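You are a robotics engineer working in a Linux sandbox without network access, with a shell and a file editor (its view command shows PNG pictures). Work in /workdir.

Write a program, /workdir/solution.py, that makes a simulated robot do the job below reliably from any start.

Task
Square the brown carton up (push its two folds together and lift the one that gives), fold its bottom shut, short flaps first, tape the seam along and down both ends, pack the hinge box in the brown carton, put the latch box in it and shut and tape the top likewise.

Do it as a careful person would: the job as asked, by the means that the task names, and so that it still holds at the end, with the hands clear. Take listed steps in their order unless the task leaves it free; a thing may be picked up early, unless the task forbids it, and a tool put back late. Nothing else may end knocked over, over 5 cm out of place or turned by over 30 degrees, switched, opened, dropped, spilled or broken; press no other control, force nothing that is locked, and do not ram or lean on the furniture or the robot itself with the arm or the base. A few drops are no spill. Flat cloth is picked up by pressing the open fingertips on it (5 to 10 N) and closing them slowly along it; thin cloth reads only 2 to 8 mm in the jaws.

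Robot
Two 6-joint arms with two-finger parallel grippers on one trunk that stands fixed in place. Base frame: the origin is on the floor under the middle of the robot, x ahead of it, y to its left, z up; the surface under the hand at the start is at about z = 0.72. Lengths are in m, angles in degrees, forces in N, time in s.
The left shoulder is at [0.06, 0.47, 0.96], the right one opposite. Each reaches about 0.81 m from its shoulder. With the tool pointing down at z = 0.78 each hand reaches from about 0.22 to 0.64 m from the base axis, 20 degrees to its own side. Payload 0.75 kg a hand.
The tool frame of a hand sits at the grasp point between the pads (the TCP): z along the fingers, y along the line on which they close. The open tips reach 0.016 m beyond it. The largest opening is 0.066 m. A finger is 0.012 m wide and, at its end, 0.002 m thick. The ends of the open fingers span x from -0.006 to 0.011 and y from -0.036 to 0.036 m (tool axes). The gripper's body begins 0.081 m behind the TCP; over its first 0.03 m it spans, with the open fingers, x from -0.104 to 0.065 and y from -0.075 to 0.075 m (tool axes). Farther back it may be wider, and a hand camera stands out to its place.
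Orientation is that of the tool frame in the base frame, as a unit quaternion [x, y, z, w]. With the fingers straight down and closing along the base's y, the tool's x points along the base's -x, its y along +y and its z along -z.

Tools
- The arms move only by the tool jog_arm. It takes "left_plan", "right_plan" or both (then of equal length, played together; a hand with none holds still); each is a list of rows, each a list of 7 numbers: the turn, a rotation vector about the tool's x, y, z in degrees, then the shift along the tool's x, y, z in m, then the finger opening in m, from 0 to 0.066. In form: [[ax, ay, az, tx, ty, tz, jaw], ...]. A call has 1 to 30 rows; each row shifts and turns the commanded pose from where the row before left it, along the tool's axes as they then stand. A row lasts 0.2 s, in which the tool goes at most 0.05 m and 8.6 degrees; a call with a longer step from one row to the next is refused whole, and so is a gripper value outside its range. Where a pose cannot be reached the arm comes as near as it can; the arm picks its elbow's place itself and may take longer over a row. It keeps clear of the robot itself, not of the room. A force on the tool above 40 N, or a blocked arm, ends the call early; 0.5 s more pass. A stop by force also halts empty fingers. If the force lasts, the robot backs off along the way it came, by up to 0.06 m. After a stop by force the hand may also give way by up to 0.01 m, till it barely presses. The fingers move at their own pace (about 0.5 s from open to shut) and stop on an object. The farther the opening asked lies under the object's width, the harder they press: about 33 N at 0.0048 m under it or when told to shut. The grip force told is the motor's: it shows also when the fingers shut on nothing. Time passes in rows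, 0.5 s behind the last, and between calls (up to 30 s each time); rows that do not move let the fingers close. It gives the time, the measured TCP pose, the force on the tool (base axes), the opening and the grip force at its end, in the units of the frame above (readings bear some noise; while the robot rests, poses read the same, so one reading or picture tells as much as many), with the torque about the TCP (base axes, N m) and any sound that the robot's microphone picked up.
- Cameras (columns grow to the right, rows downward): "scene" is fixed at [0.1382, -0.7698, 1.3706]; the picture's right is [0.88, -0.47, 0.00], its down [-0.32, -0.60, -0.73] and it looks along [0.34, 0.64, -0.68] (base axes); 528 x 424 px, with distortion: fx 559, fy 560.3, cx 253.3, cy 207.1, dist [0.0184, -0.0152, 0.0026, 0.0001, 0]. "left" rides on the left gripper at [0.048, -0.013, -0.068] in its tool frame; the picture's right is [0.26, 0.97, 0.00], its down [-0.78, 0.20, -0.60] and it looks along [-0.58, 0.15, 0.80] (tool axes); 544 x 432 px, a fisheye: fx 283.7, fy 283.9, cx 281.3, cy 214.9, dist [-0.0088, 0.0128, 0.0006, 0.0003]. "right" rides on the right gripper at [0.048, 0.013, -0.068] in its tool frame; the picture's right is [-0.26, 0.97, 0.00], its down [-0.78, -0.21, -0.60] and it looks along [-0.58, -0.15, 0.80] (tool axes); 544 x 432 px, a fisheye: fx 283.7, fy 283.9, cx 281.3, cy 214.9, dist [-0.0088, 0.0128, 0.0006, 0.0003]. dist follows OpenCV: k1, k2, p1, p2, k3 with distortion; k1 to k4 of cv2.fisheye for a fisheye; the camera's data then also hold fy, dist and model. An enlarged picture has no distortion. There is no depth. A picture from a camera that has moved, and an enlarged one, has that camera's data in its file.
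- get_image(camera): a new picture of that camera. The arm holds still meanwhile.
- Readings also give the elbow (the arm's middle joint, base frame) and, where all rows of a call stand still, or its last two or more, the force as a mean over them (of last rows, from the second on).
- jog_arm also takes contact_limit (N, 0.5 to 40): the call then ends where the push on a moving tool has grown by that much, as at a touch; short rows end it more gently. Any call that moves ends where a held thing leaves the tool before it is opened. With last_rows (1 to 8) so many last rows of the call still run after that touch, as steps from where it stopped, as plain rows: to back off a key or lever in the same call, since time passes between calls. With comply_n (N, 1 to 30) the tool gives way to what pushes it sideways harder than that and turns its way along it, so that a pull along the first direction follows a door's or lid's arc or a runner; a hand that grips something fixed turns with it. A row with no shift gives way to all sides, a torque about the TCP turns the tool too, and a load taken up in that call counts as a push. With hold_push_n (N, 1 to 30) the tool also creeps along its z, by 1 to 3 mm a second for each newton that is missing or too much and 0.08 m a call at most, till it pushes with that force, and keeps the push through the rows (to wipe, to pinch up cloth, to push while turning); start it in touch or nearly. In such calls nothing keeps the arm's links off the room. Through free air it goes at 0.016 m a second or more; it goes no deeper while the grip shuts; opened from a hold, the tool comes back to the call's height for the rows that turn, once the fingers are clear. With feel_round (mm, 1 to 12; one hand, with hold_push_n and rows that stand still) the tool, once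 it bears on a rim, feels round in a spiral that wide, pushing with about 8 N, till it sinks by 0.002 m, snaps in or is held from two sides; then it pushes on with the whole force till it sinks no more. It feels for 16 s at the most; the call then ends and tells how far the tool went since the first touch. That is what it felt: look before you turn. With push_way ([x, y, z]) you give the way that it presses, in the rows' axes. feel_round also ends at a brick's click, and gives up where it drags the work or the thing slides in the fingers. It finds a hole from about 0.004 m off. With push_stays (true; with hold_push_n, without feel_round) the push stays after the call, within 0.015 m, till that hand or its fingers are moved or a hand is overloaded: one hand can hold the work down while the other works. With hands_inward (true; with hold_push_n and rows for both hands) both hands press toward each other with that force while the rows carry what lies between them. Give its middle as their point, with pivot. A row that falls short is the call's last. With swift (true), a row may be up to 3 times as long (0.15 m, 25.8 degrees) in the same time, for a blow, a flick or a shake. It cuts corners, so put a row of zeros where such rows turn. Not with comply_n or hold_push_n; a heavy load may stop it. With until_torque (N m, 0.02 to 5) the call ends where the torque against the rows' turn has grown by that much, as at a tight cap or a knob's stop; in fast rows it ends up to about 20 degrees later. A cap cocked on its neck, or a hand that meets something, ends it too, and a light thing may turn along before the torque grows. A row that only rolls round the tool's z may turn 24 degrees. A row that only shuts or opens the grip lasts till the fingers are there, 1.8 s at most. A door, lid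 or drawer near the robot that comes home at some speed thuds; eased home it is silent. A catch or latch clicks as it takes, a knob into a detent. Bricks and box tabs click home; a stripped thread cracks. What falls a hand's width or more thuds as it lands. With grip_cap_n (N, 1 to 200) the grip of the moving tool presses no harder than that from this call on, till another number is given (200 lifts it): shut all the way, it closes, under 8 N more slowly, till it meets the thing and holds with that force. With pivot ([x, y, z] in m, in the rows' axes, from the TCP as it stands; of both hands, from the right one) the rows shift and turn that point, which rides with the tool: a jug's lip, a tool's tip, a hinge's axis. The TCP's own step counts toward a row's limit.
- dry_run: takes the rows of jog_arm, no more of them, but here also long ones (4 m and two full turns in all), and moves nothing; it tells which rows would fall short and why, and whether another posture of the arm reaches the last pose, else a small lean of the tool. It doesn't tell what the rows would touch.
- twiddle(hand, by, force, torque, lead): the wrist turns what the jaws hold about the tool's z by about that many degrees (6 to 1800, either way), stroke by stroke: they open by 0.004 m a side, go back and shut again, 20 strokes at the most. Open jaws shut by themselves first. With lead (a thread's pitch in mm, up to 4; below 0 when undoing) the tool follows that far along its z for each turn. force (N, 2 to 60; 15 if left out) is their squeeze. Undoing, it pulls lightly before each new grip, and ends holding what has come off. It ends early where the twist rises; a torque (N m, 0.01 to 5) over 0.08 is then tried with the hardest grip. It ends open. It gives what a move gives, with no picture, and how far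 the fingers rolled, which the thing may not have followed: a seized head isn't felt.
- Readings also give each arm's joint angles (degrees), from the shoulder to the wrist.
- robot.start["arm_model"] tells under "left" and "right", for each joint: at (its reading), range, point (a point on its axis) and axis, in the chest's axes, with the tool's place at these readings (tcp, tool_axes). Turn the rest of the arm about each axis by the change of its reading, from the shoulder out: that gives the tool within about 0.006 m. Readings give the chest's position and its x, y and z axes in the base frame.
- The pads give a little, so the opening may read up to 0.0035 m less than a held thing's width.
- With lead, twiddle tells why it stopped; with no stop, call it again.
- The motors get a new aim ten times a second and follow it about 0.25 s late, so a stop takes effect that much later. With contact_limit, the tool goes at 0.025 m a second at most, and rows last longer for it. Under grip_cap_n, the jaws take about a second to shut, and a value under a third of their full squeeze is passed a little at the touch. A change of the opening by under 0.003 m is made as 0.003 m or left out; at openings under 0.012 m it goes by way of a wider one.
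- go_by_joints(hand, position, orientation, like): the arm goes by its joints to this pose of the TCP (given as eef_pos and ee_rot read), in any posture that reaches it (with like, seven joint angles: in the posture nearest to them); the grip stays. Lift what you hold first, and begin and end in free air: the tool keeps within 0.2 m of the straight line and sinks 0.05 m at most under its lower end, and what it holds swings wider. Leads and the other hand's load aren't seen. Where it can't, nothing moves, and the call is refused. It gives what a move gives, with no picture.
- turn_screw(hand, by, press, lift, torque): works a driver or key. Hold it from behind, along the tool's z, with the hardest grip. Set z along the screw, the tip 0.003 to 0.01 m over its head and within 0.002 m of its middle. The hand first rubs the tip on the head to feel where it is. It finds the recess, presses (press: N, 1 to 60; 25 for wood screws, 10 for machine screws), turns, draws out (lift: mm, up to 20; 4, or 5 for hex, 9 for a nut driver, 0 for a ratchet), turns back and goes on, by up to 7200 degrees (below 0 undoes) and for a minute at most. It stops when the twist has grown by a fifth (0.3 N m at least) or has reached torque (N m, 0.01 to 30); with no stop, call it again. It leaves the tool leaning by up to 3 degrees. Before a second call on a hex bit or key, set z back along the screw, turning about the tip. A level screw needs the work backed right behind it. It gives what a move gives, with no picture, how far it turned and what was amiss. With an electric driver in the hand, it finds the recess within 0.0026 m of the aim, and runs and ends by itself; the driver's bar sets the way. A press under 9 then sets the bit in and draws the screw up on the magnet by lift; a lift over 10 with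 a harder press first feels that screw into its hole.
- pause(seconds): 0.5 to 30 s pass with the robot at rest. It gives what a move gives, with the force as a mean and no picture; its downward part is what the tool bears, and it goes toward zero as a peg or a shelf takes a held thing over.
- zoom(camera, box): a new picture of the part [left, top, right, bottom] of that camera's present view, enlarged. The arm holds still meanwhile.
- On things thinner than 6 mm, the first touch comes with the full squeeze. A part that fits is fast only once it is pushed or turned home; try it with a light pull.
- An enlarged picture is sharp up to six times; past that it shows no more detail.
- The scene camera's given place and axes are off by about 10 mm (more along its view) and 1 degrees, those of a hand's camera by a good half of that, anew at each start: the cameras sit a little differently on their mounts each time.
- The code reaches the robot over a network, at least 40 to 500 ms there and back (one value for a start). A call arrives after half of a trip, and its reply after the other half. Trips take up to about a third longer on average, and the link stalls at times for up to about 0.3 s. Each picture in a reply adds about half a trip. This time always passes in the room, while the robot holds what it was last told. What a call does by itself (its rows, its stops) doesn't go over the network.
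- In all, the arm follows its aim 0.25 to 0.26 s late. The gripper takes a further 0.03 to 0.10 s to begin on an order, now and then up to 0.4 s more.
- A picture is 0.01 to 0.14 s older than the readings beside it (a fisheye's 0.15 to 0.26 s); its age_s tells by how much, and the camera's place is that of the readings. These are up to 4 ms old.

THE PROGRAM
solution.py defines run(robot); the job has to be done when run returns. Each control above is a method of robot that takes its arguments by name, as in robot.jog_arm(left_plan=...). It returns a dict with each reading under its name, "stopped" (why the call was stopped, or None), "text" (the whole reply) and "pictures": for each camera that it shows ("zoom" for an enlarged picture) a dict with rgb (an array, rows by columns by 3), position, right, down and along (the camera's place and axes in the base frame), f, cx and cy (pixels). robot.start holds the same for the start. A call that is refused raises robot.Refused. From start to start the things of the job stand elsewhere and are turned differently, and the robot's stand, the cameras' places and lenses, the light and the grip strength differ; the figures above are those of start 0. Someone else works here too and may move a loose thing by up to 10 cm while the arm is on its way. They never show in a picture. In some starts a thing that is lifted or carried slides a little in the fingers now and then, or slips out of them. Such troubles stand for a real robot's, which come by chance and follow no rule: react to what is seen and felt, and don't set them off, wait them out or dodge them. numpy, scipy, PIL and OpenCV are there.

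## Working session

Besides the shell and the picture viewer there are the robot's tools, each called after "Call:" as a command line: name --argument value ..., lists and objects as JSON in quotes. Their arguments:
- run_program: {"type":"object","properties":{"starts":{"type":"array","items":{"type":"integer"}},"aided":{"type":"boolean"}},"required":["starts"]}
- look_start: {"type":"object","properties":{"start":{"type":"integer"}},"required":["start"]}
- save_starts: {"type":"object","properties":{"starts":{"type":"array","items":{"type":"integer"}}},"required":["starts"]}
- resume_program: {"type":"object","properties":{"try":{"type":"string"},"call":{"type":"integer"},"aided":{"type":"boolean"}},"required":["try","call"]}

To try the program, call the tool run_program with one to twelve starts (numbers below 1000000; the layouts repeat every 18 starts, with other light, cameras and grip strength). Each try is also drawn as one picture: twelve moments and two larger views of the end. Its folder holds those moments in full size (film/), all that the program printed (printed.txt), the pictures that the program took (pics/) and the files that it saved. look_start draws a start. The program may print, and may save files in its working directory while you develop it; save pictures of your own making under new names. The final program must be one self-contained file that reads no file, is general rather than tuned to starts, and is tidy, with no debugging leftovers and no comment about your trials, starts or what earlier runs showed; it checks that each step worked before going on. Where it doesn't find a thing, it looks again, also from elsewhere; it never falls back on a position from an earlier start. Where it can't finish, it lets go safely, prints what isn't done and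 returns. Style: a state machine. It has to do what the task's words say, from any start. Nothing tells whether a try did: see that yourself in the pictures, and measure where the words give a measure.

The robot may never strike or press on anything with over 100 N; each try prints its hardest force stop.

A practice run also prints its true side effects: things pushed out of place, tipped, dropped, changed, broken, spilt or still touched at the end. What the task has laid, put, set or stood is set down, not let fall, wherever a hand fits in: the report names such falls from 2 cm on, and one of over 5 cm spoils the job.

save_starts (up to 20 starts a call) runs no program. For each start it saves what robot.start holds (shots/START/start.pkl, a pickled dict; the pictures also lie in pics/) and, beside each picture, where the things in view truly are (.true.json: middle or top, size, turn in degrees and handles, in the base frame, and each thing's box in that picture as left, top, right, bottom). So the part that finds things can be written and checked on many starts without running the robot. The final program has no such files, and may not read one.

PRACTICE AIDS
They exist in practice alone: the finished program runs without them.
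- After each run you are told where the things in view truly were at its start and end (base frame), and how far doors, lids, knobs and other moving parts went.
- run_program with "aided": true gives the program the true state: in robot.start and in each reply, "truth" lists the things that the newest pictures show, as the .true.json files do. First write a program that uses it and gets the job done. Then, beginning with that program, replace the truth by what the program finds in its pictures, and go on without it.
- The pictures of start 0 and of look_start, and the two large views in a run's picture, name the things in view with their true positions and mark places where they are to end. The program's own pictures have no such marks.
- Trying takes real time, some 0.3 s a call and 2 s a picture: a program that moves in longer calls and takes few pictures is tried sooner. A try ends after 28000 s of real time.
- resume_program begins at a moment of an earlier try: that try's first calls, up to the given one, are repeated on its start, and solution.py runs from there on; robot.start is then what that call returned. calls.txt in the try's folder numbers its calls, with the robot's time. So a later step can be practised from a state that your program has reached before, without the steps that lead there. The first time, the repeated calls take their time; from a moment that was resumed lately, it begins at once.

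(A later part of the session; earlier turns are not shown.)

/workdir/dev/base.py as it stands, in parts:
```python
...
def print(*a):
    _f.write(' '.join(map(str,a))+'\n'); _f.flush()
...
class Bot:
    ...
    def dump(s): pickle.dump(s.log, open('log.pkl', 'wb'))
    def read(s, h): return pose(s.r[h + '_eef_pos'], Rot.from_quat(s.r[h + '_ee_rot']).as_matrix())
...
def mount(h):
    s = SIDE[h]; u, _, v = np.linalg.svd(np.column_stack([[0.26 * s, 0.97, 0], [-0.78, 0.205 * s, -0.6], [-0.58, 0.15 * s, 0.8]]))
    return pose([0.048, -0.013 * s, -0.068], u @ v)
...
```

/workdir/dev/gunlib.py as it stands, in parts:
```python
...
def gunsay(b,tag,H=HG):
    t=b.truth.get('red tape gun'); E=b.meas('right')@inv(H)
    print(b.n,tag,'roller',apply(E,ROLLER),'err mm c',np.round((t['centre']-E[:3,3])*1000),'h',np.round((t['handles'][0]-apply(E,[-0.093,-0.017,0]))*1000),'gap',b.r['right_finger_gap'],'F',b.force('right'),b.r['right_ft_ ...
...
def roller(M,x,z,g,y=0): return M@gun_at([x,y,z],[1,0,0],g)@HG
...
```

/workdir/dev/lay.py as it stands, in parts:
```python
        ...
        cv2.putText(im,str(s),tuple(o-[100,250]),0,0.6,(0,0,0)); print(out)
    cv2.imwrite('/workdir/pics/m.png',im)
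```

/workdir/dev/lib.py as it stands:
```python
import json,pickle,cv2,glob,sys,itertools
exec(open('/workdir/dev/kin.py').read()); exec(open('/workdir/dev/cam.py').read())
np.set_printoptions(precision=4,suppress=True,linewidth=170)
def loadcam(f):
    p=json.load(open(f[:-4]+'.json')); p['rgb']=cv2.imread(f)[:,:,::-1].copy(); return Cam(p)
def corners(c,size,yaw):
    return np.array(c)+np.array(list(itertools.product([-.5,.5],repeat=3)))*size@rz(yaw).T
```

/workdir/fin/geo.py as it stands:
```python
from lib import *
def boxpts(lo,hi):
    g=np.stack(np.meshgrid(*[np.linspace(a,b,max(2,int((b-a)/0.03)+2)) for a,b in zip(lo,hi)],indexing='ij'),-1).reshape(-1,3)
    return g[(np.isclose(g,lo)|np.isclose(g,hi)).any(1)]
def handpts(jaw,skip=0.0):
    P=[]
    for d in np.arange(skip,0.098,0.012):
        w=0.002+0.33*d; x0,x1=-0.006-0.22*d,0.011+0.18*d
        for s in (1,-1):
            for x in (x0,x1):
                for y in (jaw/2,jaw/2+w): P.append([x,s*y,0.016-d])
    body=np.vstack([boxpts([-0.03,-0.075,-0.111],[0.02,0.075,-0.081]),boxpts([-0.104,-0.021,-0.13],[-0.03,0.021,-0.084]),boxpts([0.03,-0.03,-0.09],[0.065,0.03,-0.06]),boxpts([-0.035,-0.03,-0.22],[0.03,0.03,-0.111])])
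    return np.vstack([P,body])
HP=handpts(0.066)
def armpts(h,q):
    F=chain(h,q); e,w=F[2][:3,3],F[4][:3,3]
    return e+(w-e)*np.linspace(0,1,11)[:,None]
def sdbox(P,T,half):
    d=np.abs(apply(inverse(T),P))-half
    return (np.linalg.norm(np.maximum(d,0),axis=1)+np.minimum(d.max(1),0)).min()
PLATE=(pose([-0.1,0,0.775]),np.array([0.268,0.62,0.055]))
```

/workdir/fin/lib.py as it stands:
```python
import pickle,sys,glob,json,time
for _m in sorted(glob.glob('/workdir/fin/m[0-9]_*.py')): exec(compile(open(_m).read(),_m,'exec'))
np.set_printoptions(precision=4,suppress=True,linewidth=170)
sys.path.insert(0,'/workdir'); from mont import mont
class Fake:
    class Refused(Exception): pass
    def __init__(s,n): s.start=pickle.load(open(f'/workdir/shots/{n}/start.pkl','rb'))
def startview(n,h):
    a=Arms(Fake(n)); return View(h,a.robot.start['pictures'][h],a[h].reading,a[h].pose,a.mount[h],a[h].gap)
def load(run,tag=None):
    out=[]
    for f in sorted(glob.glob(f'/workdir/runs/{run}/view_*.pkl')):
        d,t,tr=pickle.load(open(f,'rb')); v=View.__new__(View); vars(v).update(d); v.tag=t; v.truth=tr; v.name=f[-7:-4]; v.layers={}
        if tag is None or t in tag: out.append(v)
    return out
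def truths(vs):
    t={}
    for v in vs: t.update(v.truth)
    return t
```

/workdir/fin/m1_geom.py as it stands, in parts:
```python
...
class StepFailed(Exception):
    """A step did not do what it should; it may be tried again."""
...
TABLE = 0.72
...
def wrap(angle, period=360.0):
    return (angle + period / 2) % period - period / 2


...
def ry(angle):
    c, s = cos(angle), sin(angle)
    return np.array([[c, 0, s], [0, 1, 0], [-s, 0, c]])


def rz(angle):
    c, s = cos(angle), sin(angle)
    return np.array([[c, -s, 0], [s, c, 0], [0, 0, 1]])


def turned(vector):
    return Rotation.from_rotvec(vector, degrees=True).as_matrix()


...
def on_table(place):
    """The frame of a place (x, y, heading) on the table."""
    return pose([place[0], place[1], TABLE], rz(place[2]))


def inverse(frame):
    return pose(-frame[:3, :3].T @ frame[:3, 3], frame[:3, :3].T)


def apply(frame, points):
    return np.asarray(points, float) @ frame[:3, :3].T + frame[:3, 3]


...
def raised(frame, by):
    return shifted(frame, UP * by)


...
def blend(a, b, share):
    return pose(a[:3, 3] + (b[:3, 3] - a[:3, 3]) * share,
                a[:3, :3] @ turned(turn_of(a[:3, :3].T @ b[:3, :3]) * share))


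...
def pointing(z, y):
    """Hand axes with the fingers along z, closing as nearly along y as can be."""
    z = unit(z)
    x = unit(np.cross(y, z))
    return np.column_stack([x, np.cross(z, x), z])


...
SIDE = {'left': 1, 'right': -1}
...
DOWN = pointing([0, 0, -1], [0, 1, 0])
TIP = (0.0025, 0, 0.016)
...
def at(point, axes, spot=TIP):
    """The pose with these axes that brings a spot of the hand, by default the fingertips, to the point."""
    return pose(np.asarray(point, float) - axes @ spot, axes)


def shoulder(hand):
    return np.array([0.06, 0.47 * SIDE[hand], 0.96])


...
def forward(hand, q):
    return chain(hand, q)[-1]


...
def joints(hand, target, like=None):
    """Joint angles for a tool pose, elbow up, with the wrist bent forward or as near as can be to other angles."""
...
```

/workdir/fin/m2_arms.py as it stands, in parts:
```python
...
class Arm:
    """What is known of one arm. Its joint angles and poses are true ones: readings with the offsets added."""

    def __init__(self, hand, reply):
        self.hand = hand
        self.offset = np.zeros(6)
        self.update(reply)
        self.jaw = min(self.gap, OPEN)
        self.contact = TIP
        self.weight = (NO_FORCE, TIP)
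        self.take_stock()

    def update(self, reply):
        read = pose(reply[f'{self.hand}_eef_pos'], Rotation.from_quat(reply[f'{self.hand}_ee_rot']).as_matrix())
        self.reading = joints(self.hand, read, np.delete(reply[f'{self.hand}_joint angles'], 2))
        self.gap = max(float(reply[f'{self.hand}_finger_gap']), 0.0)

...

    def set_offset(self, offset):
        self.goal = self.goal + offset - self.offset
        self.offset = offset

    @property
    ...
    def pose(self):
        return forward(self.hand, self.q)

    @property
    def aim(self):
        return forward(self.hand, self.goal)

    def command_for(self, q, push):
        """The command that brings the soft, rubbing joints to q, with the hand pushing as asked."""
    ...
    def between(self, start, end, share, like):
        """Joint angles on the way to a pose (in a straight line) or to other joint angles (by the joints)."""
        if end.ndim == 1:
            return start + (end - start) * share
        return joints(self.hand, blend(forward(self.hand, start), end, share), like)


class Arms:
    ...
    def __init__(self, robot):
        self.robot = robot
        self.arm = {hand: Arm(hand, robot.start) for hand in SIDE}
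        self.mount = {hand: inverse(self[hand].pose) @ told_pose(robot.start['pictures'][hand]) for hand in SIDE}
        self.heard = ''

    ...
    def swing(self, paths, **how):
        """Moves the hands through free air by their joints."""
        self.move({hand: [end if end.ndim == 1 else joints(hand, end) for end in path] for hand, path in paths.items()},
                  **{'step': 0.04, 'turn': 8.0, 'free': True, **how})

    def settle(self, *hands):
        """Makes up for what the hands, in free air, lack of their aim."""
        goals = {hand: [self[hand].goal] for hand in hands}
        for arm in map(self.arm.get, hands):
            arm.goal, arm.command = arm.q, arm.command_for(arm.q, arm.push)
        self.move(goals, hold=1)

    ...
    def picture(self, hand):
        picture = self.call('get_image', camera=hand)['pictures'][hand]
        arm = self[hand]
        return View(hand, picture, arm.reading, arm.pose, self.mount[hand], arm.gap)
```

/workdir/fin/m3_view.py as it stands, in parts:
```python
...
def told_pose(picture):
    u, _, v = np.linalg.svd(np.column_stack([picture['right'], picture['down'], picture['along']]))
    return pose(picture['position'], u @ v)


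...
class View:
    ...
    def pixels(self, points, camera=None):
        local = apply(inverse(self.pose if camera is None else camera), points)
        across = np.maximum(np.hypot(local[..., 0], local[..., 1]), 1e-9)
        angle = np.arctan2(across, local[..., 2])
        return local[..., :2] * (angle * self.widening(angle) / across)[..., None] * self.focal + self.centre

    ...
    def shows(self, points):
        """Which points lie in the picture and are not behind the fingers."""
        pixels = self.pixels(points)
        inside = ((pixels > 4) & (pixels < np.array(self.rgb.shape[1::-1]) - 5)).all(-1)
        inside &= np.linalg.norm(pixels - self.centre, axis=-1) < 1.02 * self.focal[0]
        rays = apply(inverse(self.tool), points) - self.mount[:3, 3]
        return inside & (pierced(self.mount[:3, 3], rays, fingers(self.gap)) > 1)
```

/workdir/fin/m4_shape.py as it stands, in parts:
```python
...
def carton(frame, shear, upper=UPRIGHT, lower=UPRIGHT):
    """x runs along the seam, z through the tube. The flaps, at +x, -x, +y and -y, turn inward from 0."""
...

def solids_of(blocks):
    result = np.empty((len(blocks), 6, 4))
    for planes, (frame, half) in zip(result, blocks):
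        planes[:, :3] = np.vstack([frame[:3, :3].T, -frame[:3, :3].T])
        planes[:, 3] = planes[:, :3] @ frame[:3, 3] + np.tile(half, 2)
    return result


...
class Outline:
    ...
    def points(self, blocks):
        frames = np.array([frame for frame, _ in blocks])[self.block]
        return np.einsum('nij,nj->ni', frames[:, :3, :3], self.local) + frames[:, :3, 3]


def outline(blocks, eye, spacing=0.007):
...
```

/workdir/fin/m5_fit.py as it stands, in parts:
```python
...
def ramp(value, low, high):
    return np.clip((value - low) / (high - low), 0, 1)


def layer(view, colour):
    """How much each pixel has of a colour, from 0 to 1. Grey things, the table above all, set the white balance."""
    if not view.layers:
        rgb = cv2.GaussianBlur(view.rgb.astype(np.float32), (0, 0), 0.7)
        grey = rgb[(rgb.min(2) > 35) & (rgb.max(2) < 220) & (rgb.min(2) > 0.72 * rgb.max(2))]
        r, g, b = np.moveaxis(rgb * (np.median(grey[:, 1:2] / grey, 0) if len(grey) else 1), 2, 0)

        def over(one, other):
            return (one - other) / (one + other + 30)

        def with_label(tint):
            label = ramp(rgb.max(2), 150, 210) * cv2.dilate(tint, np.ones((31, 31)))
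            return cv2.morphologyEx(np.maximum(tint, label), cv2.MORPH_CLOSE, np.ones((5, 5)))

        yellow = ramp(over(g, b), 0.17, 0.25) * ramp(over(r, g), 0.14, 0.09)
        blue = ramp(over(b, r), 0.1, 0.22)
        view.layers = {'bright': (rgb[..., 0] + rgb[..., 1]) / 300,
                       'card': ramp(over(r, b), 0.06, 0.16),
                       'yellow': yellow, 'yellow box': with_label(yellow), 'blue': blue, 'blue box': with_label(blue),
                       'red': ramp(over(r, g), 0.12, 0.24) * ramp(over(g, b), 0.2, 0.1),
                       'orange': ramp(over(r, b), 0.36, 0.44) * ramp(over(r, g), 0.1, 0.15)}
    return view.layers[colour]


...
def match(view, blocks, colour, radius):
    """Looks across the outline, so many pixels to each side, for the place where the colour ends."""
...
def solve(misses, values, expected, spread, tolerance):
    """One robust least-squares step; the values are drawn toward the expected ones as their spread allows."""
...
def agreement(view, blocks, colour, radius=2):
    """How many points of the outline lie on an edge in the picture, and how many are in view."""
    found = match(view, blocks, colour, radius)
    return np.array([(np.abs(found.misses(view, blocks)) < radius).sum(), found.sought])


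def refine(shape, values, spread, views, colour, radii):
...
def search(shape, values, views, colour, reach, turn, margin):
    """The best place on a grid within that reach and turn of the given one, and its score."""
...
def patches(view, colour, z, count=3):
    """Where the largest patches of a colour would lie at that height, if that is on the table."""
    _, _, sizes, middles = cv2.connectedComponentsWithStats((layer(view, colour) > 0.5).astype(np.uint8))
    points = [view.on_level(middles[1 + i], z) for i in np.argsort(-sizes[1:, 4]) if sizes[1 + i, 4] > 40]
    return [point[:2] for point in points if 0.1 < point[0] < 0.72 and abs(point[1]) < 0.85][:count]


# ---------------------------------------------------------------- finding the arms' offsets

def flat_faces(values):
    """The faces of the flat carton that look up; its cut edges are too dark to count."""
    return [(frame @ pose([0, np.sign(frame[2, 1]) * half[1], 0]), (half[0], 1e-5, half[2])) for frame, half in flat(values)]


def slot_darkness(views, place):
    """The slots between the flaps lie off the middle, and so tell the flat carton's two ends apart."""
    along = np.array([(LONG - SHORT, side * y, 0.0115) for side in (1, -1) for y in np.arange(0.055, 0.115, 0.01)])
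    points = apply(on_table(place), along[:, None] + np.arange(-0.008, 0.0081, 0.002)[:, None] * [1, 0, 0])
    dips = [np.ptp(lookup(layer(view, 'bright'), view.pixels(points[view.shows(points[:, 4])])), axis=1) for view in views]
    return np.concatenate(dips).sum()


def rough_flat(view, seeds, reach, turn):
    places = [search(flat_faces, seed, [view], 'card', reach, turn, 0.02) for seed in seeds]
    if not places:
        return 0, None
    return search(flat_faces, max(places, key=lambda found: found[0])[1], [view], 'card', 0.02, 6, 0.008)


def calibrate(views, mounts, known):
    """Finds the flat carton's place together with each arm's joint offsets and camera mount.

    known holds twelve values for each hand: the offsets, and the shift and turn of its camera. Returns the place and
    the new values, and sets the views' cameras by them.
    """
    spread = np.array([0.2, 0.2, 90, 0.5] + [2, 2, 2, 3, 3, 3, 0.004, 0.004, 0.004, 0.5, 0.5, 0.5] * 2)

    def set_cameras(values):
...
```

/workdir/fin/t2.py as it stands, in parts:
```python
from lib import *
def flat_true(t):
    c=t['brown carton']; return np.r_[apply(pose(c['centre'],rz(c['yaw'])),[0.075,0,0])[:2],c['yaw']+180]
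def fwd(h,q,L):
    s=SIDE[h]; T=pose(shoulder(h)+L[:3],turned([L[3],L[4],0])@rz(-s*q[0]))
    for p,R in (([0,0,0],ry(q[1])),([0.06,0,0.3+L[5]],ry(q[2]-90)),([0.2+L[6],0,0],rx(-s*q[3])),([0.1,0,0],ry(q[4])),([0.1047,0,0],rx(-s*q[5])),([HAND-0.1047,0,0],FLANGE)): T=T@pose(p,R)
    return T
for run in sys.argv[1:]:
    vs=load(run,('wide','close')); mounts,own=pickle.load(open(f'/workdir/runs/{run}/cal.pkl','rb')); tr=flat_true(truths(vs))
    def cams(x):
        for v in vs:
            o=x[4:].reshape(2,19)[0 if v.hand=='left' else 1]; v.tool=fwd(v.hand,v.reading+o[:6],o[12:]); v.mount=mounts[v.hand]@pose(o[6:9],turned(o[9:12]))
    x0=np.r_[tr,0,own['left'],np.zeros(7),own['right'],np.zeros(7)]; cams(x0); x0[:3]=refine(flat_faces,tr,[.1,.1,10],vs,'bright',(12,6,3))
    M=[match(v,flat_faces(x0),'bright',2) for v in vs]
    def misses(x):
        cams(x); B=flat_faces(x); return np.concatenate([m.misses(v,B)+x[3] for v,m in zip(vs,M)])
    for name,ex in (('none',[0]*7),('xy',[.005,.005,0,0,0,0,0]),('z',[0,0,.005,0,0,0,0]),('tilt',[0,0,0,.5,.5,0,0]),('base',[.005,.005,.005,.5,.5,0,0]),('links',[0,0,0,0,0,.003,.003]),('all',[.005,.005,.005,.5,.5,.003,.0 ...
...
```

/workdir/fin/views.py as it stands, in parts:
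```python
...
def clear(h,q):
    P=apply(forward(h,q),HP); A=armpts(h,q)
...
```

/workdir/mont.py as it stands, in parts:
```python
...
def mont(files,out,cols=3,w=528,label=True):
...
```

```bash
cd /workdir/fin && python3 - <<'E'
s=open('m5_fit.py').read()
i=s.index('def calibrate(')
s=s[:i]+'''class Calibration:
    """Each arm's joint offsets and the small errors of its stand and its camera, found from views of the flat carton."""

    # For each hand: six offsets, the camera's shift and turn, the stand's shift and tilt. Last: how far light bleeds.
    SPREAD = [2, 2, 2, 3, 3, 3, 0.004, 0.004, 0.004, 0.5, 0.5, 0.5, 0.002, 0.002, 0.003, 0.4, 0.4] * 2 + [0.5]

    def __init__(self, mounts):
        self.mounts = dict(mounts)
        self.values = np.zeros(len(self.SPREAD))
        self.rounds = []

    def errors(self, hand, values):
        """The joint offsets, the stand's true pose and the camera's true mount."""
        own = values[:34].reshape(2, 17)[list(SIDE).index(hand)]
        stand = pose(shoulder(hand) + own[12:15], turned([*own[15:], 0])) @ pose(-shoulder(hand))
        return own[:6], stand, self.mounts[hand] @ pose(own[6:9], turned(own[9:12]))

    def correct(self, views, values):
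        errors = {hand: self.errors(hand, values) for hand in SIDE}
        for view in views:
            offset, stand, view.mount = errors[view.hand]
            view.tool = stand @ forward(view.hand, view.reading + offset)

    def improve(self, rounds, values, tolerance):
        def misses(trial):
            result = []
            for (views, matches), place in zip(rounds, trial[35:].reshape(-1, 3)):
                self.correct(views, trial)
                blocks = flat_faces(place)
                result += [found.misses(view, blocks) + trial[34] for view, found in zip(views, matches)]
            return np.concatenate(result)

        expected = np.concatenate([np.zeros(35), values[35:]])
        values = solve(misses, values, expected, np.array(self.SPREAD + [0.1, 0.1, 30] * len(rounds)), tolerance)
        self.correct(rounds[-1][0], values)
        return values

    def add(self, views):
        """Takes in views of the flat carton lying in one place, and returns that place."""
        rough = [rough_flat(view) for view in views]
        places = [place for score, place in rough if score > 0.35]
        if len(places) < len(views) / 2:
            raise StepFailed('the flat carton is not in view')
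        place = min(places, key=lambda one: sum(math.dist(one[:2], other[:2]) + abs(wrap(one[2] - other[2], 180)) / 300
                                                for other in places))
        guesses = [[*own[:2], place[2] + wrap(own[2] - place[2], 180)] if score > 0.35 else place for score, own in rough]
        matches = [match(view, flat_faces(guess), 'bright', 10) for view, guess in zip(views, guesses)]
        values = np.concatenate([self.values, place])
        for tolerance in (10, 4):
            values = self.improve([*self.rounds, (views, matches)], values, tolerance)
        for radius in (14, 8, 4, 3, 2):
            if radius == 3 and slot_darkness(views, values[-3:] + [0, 0, 180]) > slot_darkness(views, values[-3:]):
                values[-1] += 180
            matches = [match(view, flat_faces(values[-3:]), 'bright', radius) for view in views]
            values = self.improve([*self.rounds, (views, matches)], values, max(0.6, radius / 4))
        counts = np.array([agreement(view, flat_faces(values[-3:]), 'bright') for view in views])
        if (counts[:, 0] < 0.5 * counts[:, 1]).any():
            raise StepFailed('the views of the flat carton do not agree')
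        self.values = values
        self.rounds.append((views, matches))
        return np.array([*values[-3:-1], wrap(values[-1])])


'''
i=s.index('def rough_flat('); j=s.index('class Calibration')
s=s[:i]+'''def rough_flat(view):
    """A score and a place for the flat carton from a single view."""
    for seed in patches(view, 'card', TABLE + 0.01, 1):
        _, place = search(flat_faces, (*seed, 90), [view], 'card', 0.14, 90, 0.02)
        return search(flat_faces, place, [view], 'card', 0.02, 6, 0.008)
    return 0, None


'''+s[j:]
open('m5_fit.py','w').write(s)
s=open('m2_arms.py').read()
s=s.replace('''    """What is known of one arm. Its joint angles and poses are true ones: readings with the offsets added."""''','''    """What is known of one arm. Its joint angles and poses are true ones: readings with the known errors undone."""''')
s=s.replace('''        self.offset = np.zeros(6)
        self.update(reply)
''','''        self.offset, self.stand = np.zeros(6), pose()
        self.update(reply)
        self.mount = inverse(self.pose) @ told_pose(reply['pictures'][hand])
''')
s=s.replace('''    def set_offset(self, offset):
        self.goal = self.goal + offset - self.offset
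        self.offset = offset
''','''    def set_errors(self, offset, stand, mount):
        self.goal = self.goal + offset - self.offset
        self.offset, self.stand, self.mount = offset, stand, mount
''')
s=s.replace("        return forward(self.hand, self.q)\n","        return self.stand @ forward(self.hand, self.q)\n").replace("        return forward(self.hand, self.goal)\n","        return self.stand @ forward(self.hand, self.goal)\n\n    def joints(self, target):\n        return target if target.ndim == 1 else joints(self.hand, inverse(self.stand) @ target)\n")
s=s.replace("blend(forward(self.hand, start), end, share), like)","blend(forward(self.hand, start), inverse(self.stand) @ end, share), like)")
s=s.replace("        self.mount = {hand: inverse(self[hand].pose) @ told_pose(robot.start['pictures'][hand]) for hand in SIDE}\n","")
s=s.replace("{hand: [end if end.ndim == 1 else joints(hand, end) for end in path] for hand, path in paths.items()},\n                  **{","{hand: [self[hand].joints(end) for end in path] for hand, path in paths.items()},\n                  **{")
s=s.replace("self.mount[hand], arm.gap","arm.mount, arm.gap")
s=s.replace("arm.goal, arm.command = arm.q, arm.command_for(arm.q, arm.push)\n","arm.goal = arm.q + 0.15 * (arm.goal - arm.q)\n            arm.command = arm.command_for(arm.goal, arm.push)\n")
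open('m2_arms.py','w').write(s)
s=open('lib.py').read().replace('a.mount[h]','a[h].mount')
s+='''
def flat_true(t):
    c=t['brown carton']; return np.r_[apply(pose(c['centre'],rz(c['yaw'])),[0.075,0,0])[:2],c['yaw']+180]
def loadcal(run,tag=None):
    vs=load(run,tag); m,x,G=pickle.load(open(f'/workdir/runs/{run}/cal.pkl','rb')); c=Calibration(m); c.correct(vs,x); return vs,G
def mine(G,t):
    T=G@on_table([*t['centre'][:2],t['yaw']]); return np.array([T[0,3],T[1,3],np.degrees(np.arctan2(T[1,0],T[0,0]))])
def draw(v,blocks,col=(0,255,0),im=None,crop=None,s=3):
    if im is None: im=cv2.resize(v.rgb[:,:,::-1],None,fx=s,fy=s,interpolation=cv2.INTER_CUBIC)
    o=outline(blocks,v.pose[:3,3],0.004); P=o.points(blocks); U=(v.pixels(P)+0.5)*s-0.5
    for u in U[v.shows(P)]: cv2.circle(im,tuple(map(int,u.round())),1,col,-1)
    if crop:
        c=np.clip((U.min(0)+U.max(0))/2,crop*s,np.array([544,432])*s-crop*s).astype(int); im=im[c[1]-crop*s:c[1]+crop*s,c[0]-crop*s:c[0]+crop*s]
    return im
'''
open('lib.py','w').write(s)
E
cat > t1.py <<'E'
from lib import *
from views import W
def tips(c,x):
    return np.array([(lambda o,S,m: apply(S@forward(h,joints(h,at(p,R))+o),TIP))(*c.errors(h,x)) for h,s in SIDE.items() for p,R in (([0.41,0.17*s-0.03,0.725],pointing([0,-0.8*s,-1],[0,s,-0.8])),([0.35,0.03+0.11*s,0.85],rz(90)@ry(s*35)@rz(90-90*s)@DOWN),([0.42,0.3*s,0.73],DOWN))])
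for run in sys.argv[1:]:
    vs=load(run,('wide',)); c=Calibration({v.hand:v.mount for v in vs}); t0=time.time(); tr=flat_true(truths(vs))
    p1=c.add(vs); x1=c.values; t1=time.time()
    vs=load(run,('close',)); c.correct(vs,c.values); p2=c.add(vs)
    print(run[4:],'%.1f %.1f'%(t1-t0,time.time()-t1),((p1-tr)*[1e3,1e3,1]).round(1),((p2-tr)*[1e3,1e3,1]).round(1),'tipdiff',np.abs((tips(c,x1)-tips(c,c.values))*1e3).max(0).round(1),(c.values[:34].reshape(2,17)[:,12:]*[1e3,1e3,1e3,1,1]).round(1).ravel())
    pickle.dump((c.mounts,c.values,on_table(p2)@inverse(on_table(tr))),open(f'/workdir/runs/{run}/cal.pkl','wb'))
E
export OMP_NUM_THREADS=1 OPENBLAS_NUM_THREADS=1; python3 t1.py 059_start0 059_start3 059_start8 059_start10 > /tmp/a.txt 2>&1 & python3 t1.py 059_start11 059_start12 059_start13 059_start17; wait; cat /tmp/a.txt
python3 - <<'E'
from lib import *
ims=[]
for run in ('059_start0','059_start3','059_start17'):
    vs,G=loadcal(run,('thing',)); t=truths(vs)['red tape gun']; F=on_table(mine(G,t))
    for v,z in ((vs[2],0.058),(vs[2],0.04)):
        X,Y=np.meshgrid(np.arange(-0.17,0.17,0.0005),np.arange(0.085,-0.085,-0.0005)); U=v.pixels(apply(F,np.stack([X,Y,X*0+z],-1))).astype(np.float32)
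        im=cv2.remap(v.rgb[:,:,::-1].copy(),U[...,0],U[...,1],cv2.INTER_CUBIC)
        for x in range(0,680,40): im[:,x+20 if x<660 else x]//=2
        for y in range(10,340,40): im[y]//=2
        cv2.putText(im,'z%.3f eye %s'%(z,apply(inverse(F),v.pose[:3,3]).round(2)),(5,20),0,0.5,(0,255,0)); ims.append(im)
mont(ims,'/workdir/pics/m.png',2,680)
E
```

```text
start11 3.0 4.7 [ 0.4  1.1 -0. ] [ 0.1  1.  -0.2] tipdiff [0.3 0.7 0.3] [-0.1  0.2 -2.7  0.  -0.3  0.1 -0.2 -0.1  0.1 -0.2]
start12 3.1 4.7 [-4.2 -2.7 -0.4] [-4.8 -2.  -0.5] tipdiff [0.5 0.3 0.5] [-0.1 -0.4 -2.3  0.1  0.1  0.1  0.4  0.5 -0.1 -0.6]
start13 3.2 4.7 [-3.9  0.6  0.1] [-3.7  0.3  0.3] tipdiff [0.4 0.8 0.7] [-0.  -0.1 -1.4  0.1  0.4  0.   0.1 -0.7  0.   0.6]
start17 2.9 4.3 [ 5.3 -2.  -0.3] [ 5.3 -0.7 -0.5] tipdiff [1.  2.1 2.2] [-0.2 -1.  -0.6  0.4  0.2  0.2  1.  -2.3  0.1  0.6]
start0 3.1 4.9 [2.1 2.3 0.5] [2.3 2.1 0.5] tipdiff [0.8 0.8 1.6] [ 0.1 -1.7 -2.6  0.   0.2 -0.1  1.7 -0.6 -0.1 -0.6]
start3 3.1 4.8 [ 1.2 -1.5  0.6] [ 0.6 -0.6  0.5] tipdiff [0.7 0.8 1.3] [ 0.   1.3 -3.3 -0.3  0.  -0.  -1.3  0.9 -0.  -0.6]
start8 3.2 4.5 [-3.6  5.3  0.9] [-3.1  5.6  0.8] tipdiff [0.5 0.5 2.2] [-0.  -1.3 -2.1  0.   0.2  0.   1.3  1.4  0.  -0.5]
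start10 2.9 4.3 [ 0.3 -0.6 -0.4] [ 0.5 -0.6 -0.4] tipdiff [0.2 0.8 0.5] [-0.1  1.6 -1.3 -0.  -0.4  0.1 -1.6 -1.8  0.2  0.3]
```

View /workdir/pics/m.png

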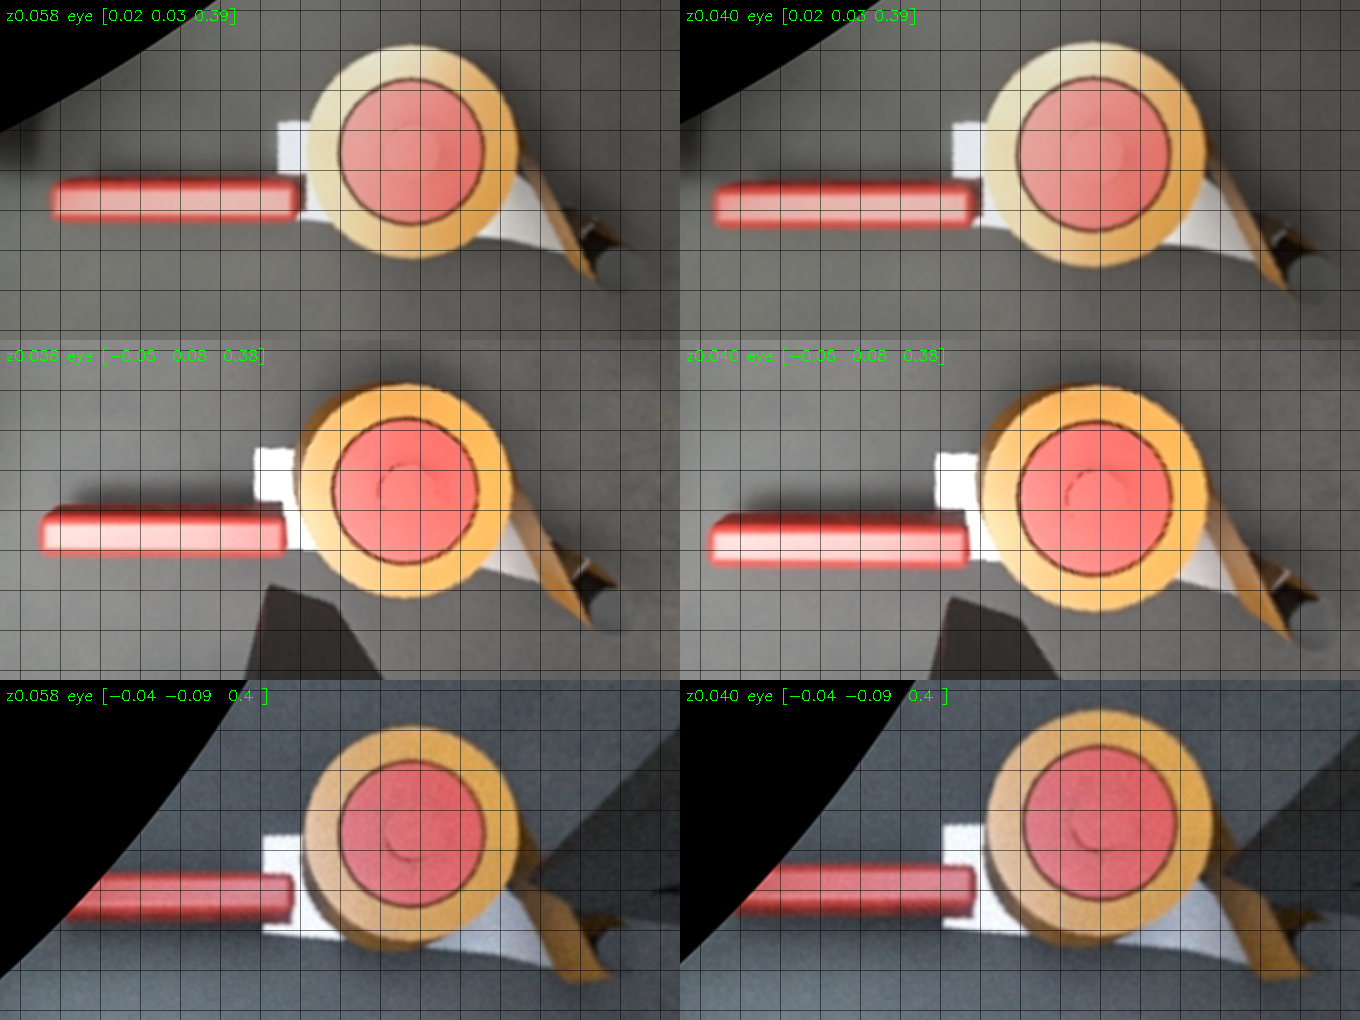

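```bash
cd /workdir/fin && python3 - <<'E'
s=open('m4_shape.py').read()
s=s.replace('''def solids_of(''','''def gun_parts(frame):
    """The red parts of the tape gun, the hub of its roll and its handle. x runs from the handle to the roller."""
    hub = [(frame @ pose([0.0355, 0.009, 0.0255], rz(angle)), (0.036, 0.0072, 1e-4)) for angle in np.arange(8) * 22.5]
    return hub + [(frame @ pose([-0.0885, -0.017, 0.001]), (0.063, 0.0105, 0.014))]


def gun_frame(place):
    return raised(on_table(place), 0.029)


@dataclass(frozen=True)
class Thing:
    """Something that lies on the table. Patches of its tint lead to it; its colour gives its outline."""
    name: str
    tint: str
    colour: str
    size: tuple
    period: int = 180

    def shape(self, place):
        if self is GUN:
            return gun_parts(gun_frame(place))
        return [(raised(on_table(place), self.size[2] / 2), np.array(self.size) / 2)]


HINGE_BOX = Thing('hinge box', 'blue', 'blue box', (0.09, 0.048, 0.028))
LATCH_BOX = Thing('latch box', 'yellow', 'yellow box', (0.115, 0.045, 0.034))
GUN = Thing('tape gun', 'red', 'red', (0.307, 0.125, 0.058), 360)


def solids_of(''')
s=s.replace("if self is GUN:","if self == GUN:")
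open('m4_shape.py','w').write(s)
s=open('m5_fit.py').read()
s=s.replace("'red': ramp(over(r, g), 0.12, 0.24) * ramp(over(g, b), 0.2, 0.1),","'red': filled(ramp(over(r, g), 0.08, 0.2) * ramp(over(g, b), 0.13, 0.07)),")
s=s.replace('''        def with_label(tint):
            label = ramp(rgb.max(2), 150, 210) * cv2.dilate(tint, np.ones((31, 31)))
            return cv2.morphologyEx(np.maximum(tint, label), cv2.MORPH_CLOSE, np.ones((5, 5)))
''','''        def filled(tint):
            return cv2.morphologyEx(tint, cv2.MORPH_CLOSE, cv2.getStructuringElement(cv2.MORPH_ELLIPSE, (7, 7)))

        def with_label(tint):
            return filled(np.maximum(tint, ramp(rgb.max(2), 150, 210) * cv2.dilate(tint, np.ones((41, 41)))))
''')
s=s.replace('''# ---------------------------------------------------------------- finding the arms''','''def locate(thing, views):
    """The place of a thing, or None if the views don't show enough of it."""
    seeds = [(*seed, 0) for view in views for seed in patches(view, thing.tint, TABLE + 0.03)]
    seeds = [seed for i, seed in enumerate(seeds) if all(math.dist(seed, other) > 0.02 for other in seeds[:i])]
    found = [search(thing.shape, seed, views, thing.colour, 0.4 * thing.size[0], thing.period / 2, 0.009) for seed in seeds]
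    for _, place in sorted(found, key=lambda one: -one[0])[:2]:
        _, place = search(thing.shape, place, views, thing.colour, 0.01, 10, 0.004)
        place = refine(thing.shape, place, [0.02, 0.02, 10], views, thing.colour, (8, 5, 3))
        on_edge, in_view = sum(agreement(view, thing.shape(place), thing.colour, 3) for view in views)
        LAST.append((on_edge, in_view))
        if on_edge > max(22, 0.6 * in_view):
            return place
    return None

LAST = []
# ---------------------------------------------------------------- finding the arms''')
open('m5_fit.py','w').write(s)
E
cat > t3.py <<'E'
from lib import *
ims=[]
for run in sys.argv[1:]:
    al,G=loadcal(run); tr=truths(al); o=run[4:]
    for th,name,h in ((HINGE_BOX,'hinge box','left'),(LATCH_BOX,'latch box','left'),(GUN,'red tape gun','right')):
        vs=[v for v in al if v.tag=='thing' and v.hand==h]; t=mine(G,tr[name])
        for sub in (vs,vs[:1],vs[1:]):
            t0=time.time(); LAST.clear(); p=locate(th,sub)
            o+=' | '+('None' if p is None else '%.0f %.0f %.1f'%(*(rz(-t[2])[:2,:2]@(p-t)[:2]*1e3),wrap(p[2]-t[2],th.period)))+' '+','.join('%d/%d'%x for x in LAST)
            if sub is vs: o+=' %.1fs'%(time.time()-t0); ims.append(draw(vs[1],th.shape(t if p is None else p),crop=70,s=2))
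        o+='\n      '
    print(o.strip())
pickle.dump(ims,open('/tmp/ims%s.pkl'%sys.argv[1],'wb'))
E
export OMP_NUM_THREADS=1 OPENBLAS_NUM_THREADS=1; python3 t3.py 059_start0 059_start3 059_start8 059_start10 > /tmp/a.txt 2>&1 & python3 t3.py 059_start11 059_start12 059_start13 059_start17; wait; cat /tmp/a.txt; python3 -c "
from lib import *
mont(pickle.load(open('/tmp/ims059_start0.pkl','rb'))+pickle.load(open('/tmp/ims059_start11.pkl','rb')),'/workdir/pics/m.png',6,260)"
```

```text
start11 | None 9/9 0.2s | None 9/9 | None 
       | None 61/104,44/104 0.1s | None 30/52,23/52 | None 9/23,29/52
       | 2 -0 0.2 150/151 2.2s | 2 -0 0.3 82/82 | 1 -1 0.1 69/69
start12 | 1 -1 0.9 76/88 0.1s | 0 -1 0.7 44/44 | 1 -2 2.1 32/44
       | -2 1 0.4 74/76 0.1s | None 21/24 | -2 2 0.3 52/52
       | 3 1 1.1 117/118 3.4s | 3 0 1.0 62/62 | 4 1 1.6 57/57
start13 | 0 2 -0.8 64/64 0.1s | 0 2 -1.2 28/28 | 1 2 -0.5 36/36
       | 3 3 0.9 56/77 0.0s | None 21/42 | 3 4 1.4 35/35
       | -3 1 0.1 134/134 3.3s | -2 2 0.5 76/76 | -3 1 -0.0 58/58
start17 | 0 -1 -0.3 88/88 0.2s | 1 -1 0.1 44/44 | -0 -1 -0.2 44/44
       | None 21/25,22/26 0.1s | None 15/18 | None 7/7
       | 0 -0 0.7 146/151 2.2s | 0 -1 0.7 69/69 | 2 -0 1.1 80/82
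start0 | 1 -0 -0.1 72/88 0.2s | 0 0 0.3 44/44 | 1 -1 -0.4 27/44
       | 0 1 -0.4 64/90 0.1s | None 23/52 | 1 -2 -0.1 35/52
       | -0 -1 0.3 164/164 2.2s | 0 -0 0.3 82/82 | -1 -1 0.1 82/82
start3 | 2 0 -0.5 85/88 0.1s | 2 0 -0.6 41/44 | 1 1 -0.4 44/44
       | -1 0 0.8 60/94 0.0s | None  | -1 -2 0.3 37/51
       | -3 -1 -0.2 140/140 2.3s | -3 -0 -0.1 77/77 | -2 -1 -0.5 63/63
start8 | 2 -1 -0.5 80/80 0.2s | 2 -0 -0.7 44/44 | 2 -2 -0.8 36/36
       | -0 2 -0.4 93/104 0.1s | -0 2 -0.5 52/52 | 2 1 0.0 41/52
       | -1 1 -0.3 163/164 2.2s | -1 1 -0.2 82/82 | -1 0 -0.2 82/82
start10 | 1 3 0.3 48/48 0.1s | 1 4 -0.4 24/24 | -1 2 0.7 24/24
       | -1 -1 0.8 70/71 0.1s | -2 -1 1.0 14/32,24/24 | 1 -1 1.6 44/46
       | 1 1 0.1 149/151 2.3s | 2 1 0.2 81/81 | 1 0 -0.1 68/70
```

View /workdir/pics/m.png

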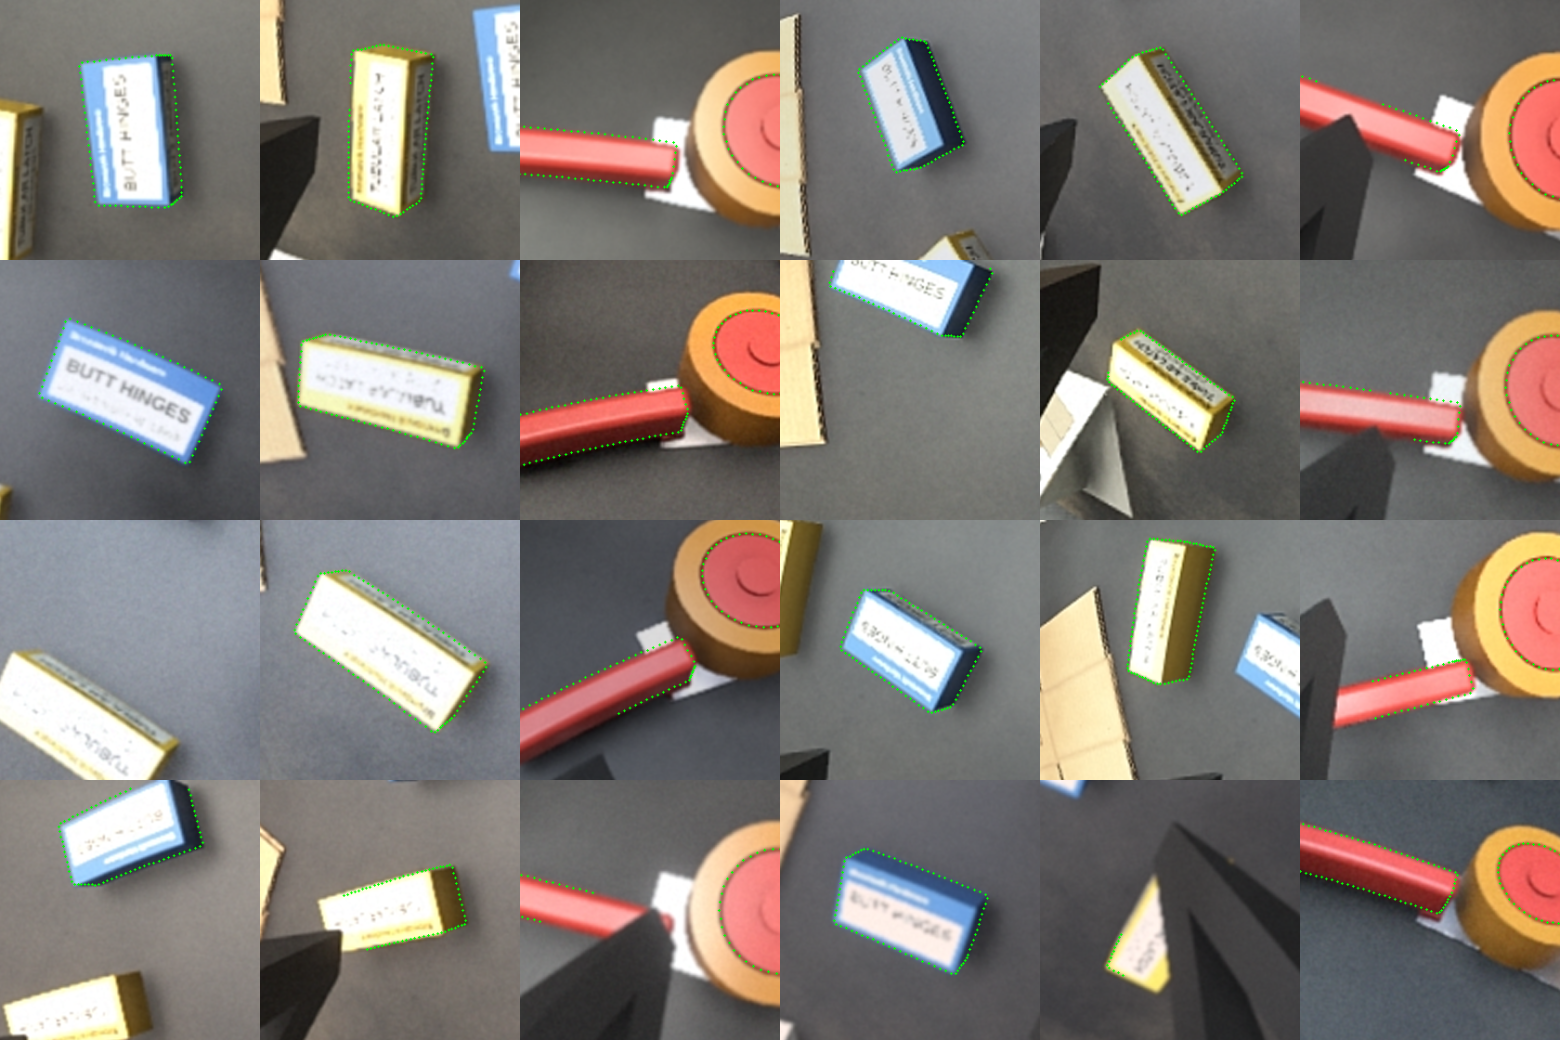

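```bash
cd /workdir/fin && python3 - <<'E'
s=open('m5_fit.py').read()
i=s.index("        def with_label"); j=s.index("                       'red'")
s=s[:i]+'''        card, blue, white = ramp(over(r, b), 0.06, 0.16), ramp(over(b, r), 0.1, 0.22), ramp(rgb.max(2), 175, 215)
        by_blue = cv2.dilate(blue, np.ones((31, 31)))
        view.layers = {'bright': (rgb[..., 0] + rgb[..., 1]) / 300,
                       'card': card,
                       'yellow': filled(np.maximum(card, white * (1 - by_blue))),
                       'blue': filled(np.maximum(blue, white * by_blue)),
'''+s[j:]
i=s.index("def locate("); j=s.index("        _, place = search(thing.shape, place, views, thing.colour, 0.01")
s=s[:i]+'''def locate(thing, views, about=None):
    """The place of a thing, sought about a point or else all over the table; None if the views don't show it well."""
    if thing == GUN:
        seeds = [point for view in views for point in patches(view, 'red', TABLE + 0.05, 2)]
        seeds = [seed for i, seed in enumerate(seeds) if all(math.dist(seed, other) > 0.05 for other in seeds[:i])]
    else:
        seeds = [(x, y) for x in np.arange(0.22, 0.7, 0.14) for y in np.arange(-0.3, 0.5, 0.14)]
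    found = [search(thing.shape, (*seed, 0), views, thing.colour, 0.1 if thing == GUN else 0.07, thing.period / 2, 0.009)
             for seed in seeds if about is None or math.dist(seed, about[:2]) < 0.24]
    for _, place in sorted(found, key=lambda one: -one[0])[:3]:
'''+s[j:]
open('m5_fit.py','w').write(s)
s=open('m4_shape.py').read()
s=s.replace("    tint: str\n","").replace("'blue', 'blue box'","'blue'").replace("'yellow', 'yellow box'","'yellow'").replace("'red', 'red'","'red'").replace("Something that lies on the table. Patches of its tint lead to it; its colour gives its outline.","Something that lies on the table, and looks the same again when turned by its period.")
open('m4_shape.py','w').write(s)
s=open('t3.py').read()
s=s.replace("((HINGE_BOX,'hinge box','left'),(LATCH_BOX,'latch box','left'),(GUN,'red tape gun','right'))","((HINGE_BOX,'hinge box','left'),(LATCH_BOX,'latch box','left'))").replace("(vs,vs[:1],vs[1:])","(vs,vs[:1],[v for v in al if v.tag=='wide' and v.hand==h])").replace("o+='\\n      '","o+=' ||'")
open('t3.py','w').write(s)
E
export OMP_NUM_THREADS=1 OPENBLAS_NUM_THREADS=1; python3 t3.py 059_start0 059_start3 059_start8 059_start10 > /tmp/a.txt 2>&1 & python3 t3.py 059_start11 059_start12 059_start13 059_start17; wait; cat /tmp/a.txt
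python3 - <<'E'
from lib import *
ims=[]
for n in range(18):
    v=startview(n,'left'); X,Y=np.meshgrid(np.arange(0.1,0.9,0.003),np.arange(0.7,0.1,-0.003)); U=v.pixels(np.stack([X,Y,X*0+0.72],-1)).astype(np.float32)
    im=cv2.remap(v.rgb[:,:,::-1].copy(),U[...,0],U[...,1],cv2.INTER_LINEAR); im[int(0.25/0.003),::4]=(0,255,0); im[int(0.2/0.003),::8]=(0,255,255); ims.append(im)
mont(ims,'/workdir/pics/m.png',6,220)
E
grep -E "hold|side|taped|packed|squeezed|off c" ../runs/055_start0/log.txt | cut -c1-130 | tail -12;  grep -E "packed|spread|free" ../runs/054_start0/log.txt | cut -c1-130 | tail
```

```text
start11 | None 9/9,1/66,4/24 0.9s | None 9/9,1/38,4/16 | 0 3 0.8 50/63 || | -1 -1 0.4 92/104 1.0s | -2 -2 1.3 52/52 | -2 -1 0.4 130/130 ||
start12 | 0 -1 1.0 76/88 1.0s | 0 -1 0.8 44/44 | 1 -0 0.3 120/132 || | -2 3 -0.4 76/76 1.1s | -1 2 0.8 24/24 | -1 1 0.4 198/198 ||
start13 | 0 2 -0.8 64/64 0.9s | 0 2 -1.0 28/28 | -0 4 -0.8 129/129 || | 0 2 -1.5 79/79 1.1s | 0 2 -1.8 42/42 | 1 3 -1.3 135/136 ||
start17 | 0 -1 -0.3 88/88 1.0s | 1 -1 0.1 44/44 | 0 -1 0.2 80/80 || | 11 13 -16.2 23/28 1.1s | None 22/24,14/18,14/18 | None 68/143,49/181,61/260 ||
start0 | 0 -0 0.0 72/88 0.9s | 0 0 0.2 44/44 | 0 0 0.9 111/111 || | 1 -0 0.3 79/91 1.0s | 1 0 0.2 41/41 | 1 2 -1.9 132/144 ||
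start3 | 2 0 -0.6 84/88 0.9s | 2 0 -0.5 40/44 | 2 0 -0.6 144/148 || | -2 0 -0.6 67/94 1.1s | -2 4 2.0 40/41 | -2 3 -0.1 137/143 ||
start8 | 2 -1 -0.5 80/80 1.0s | 2 -0 -0.7 44/44 | 1 -2 0.1 24/29 || | 0 3 -0.3 102/104 1.1s | 1 3 -0.4 52/52 | -0 3 -0.2 96/109 ||
start10 | 1 2 0.9 49/49 0.9s | 1 4 -0.2 24/24 | 1 1 0.5 78/106 || | -3 -3 -2.3 66/72 1.1s | None 10/21,20/24,20/24 | None 88/260,76/251,84/161 ||
[226] off c[0.351 0.018 0.767] head 87.0 up[-0. -0.  1.] wall 90  b 90 90 90 90  t 86 86 -47 -47 FL [ 3. -2. -6.] FR [ 7.  9. -3.]
[235] off c[0.353 0.021 0.767] head 87.3 up[-0.  0.  1.] wall 90  b 90 90 90 90  t 87 87 53 53 FL [ 12. -10.  -2.] FR [ 6.  9. -4.
[239] squeezed c[0.354 0.021 0.768] head 86.9 up[-0.  0.  1.] wall 90  b 90 90 90 90  t 87 87 53 53 FL [-6. 15.  2.] FR [ -8. -18.
[245] off c[ 0.351 -0.132  0.767] head 131.8 up[-0.  0.  1.] wall 90  b 90? 90 90 90  t 87 87 53 53 FL [ 0. -1. -7.] FR [ 1.  0. -
[248] hold c[ 0.352 -0.134  0.767] head 132.0 up[-0. -0.  1.] wall 90  b 90? 90 90 90  t 90 90 90 90 FL [-5. 11. 30.] FR [ 4.  3. 
[262] off c[ 0.353 -0.135  0.767] head 131.8 up[-0. -0.  1.] wall 90  b 90? 90 90 90  t 90 90 90 90 FL [  6. -14.  -5.] FR [8. 2. 
[265] side c[ 0.353 -0.136  0.767] head 131.8 up[-0.  0.  1.] wall 90  b 90? 90 90 90  t 90 90 90 90 FL [-15.  21.  25.] FR [4. 3.
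[285] taped c[ 0.354 -0.133  0.767] head 132.8 up[-0. -0.  1.] wall 90  b 90? 90 90? 90?  t 90 90 90 90 FL [ 5. -6. -3.] FR [ 2.  
[186] free c[0.352 0.018 0.767] head 89.1 up[-0.  0.  1.] wall 90  b 90 90 90 90  t 0 -0 1 - FL [ 7. -4. -9.] FR [  6.   3. -10.] 
[191] spread c[0.352 0.017 0.767] head 86.1 up[-0. -0.  1.] wall 90  b 90 90 90 90  t 0 -0 -82 -81 FL [-17.   9.   8.] FR [ 5.  3.
[207] packed c[0.351 0.018 0.767] head 87.2 up[-0. -0.  1.] wall 90  b 90 90 90 90  t 0 -0 -47 -47 FL [ 1.  0. -6.] FR [ 3.  3. -1
[219] packed c[0.351 0.018 0.767] head 87.2 up[-0.  0.  1.] wall 90  b 90 90 90 90  t 0 -0 -47 -47 FL [ 1. -1. -6.] FR [3. 2. 0.] 
```

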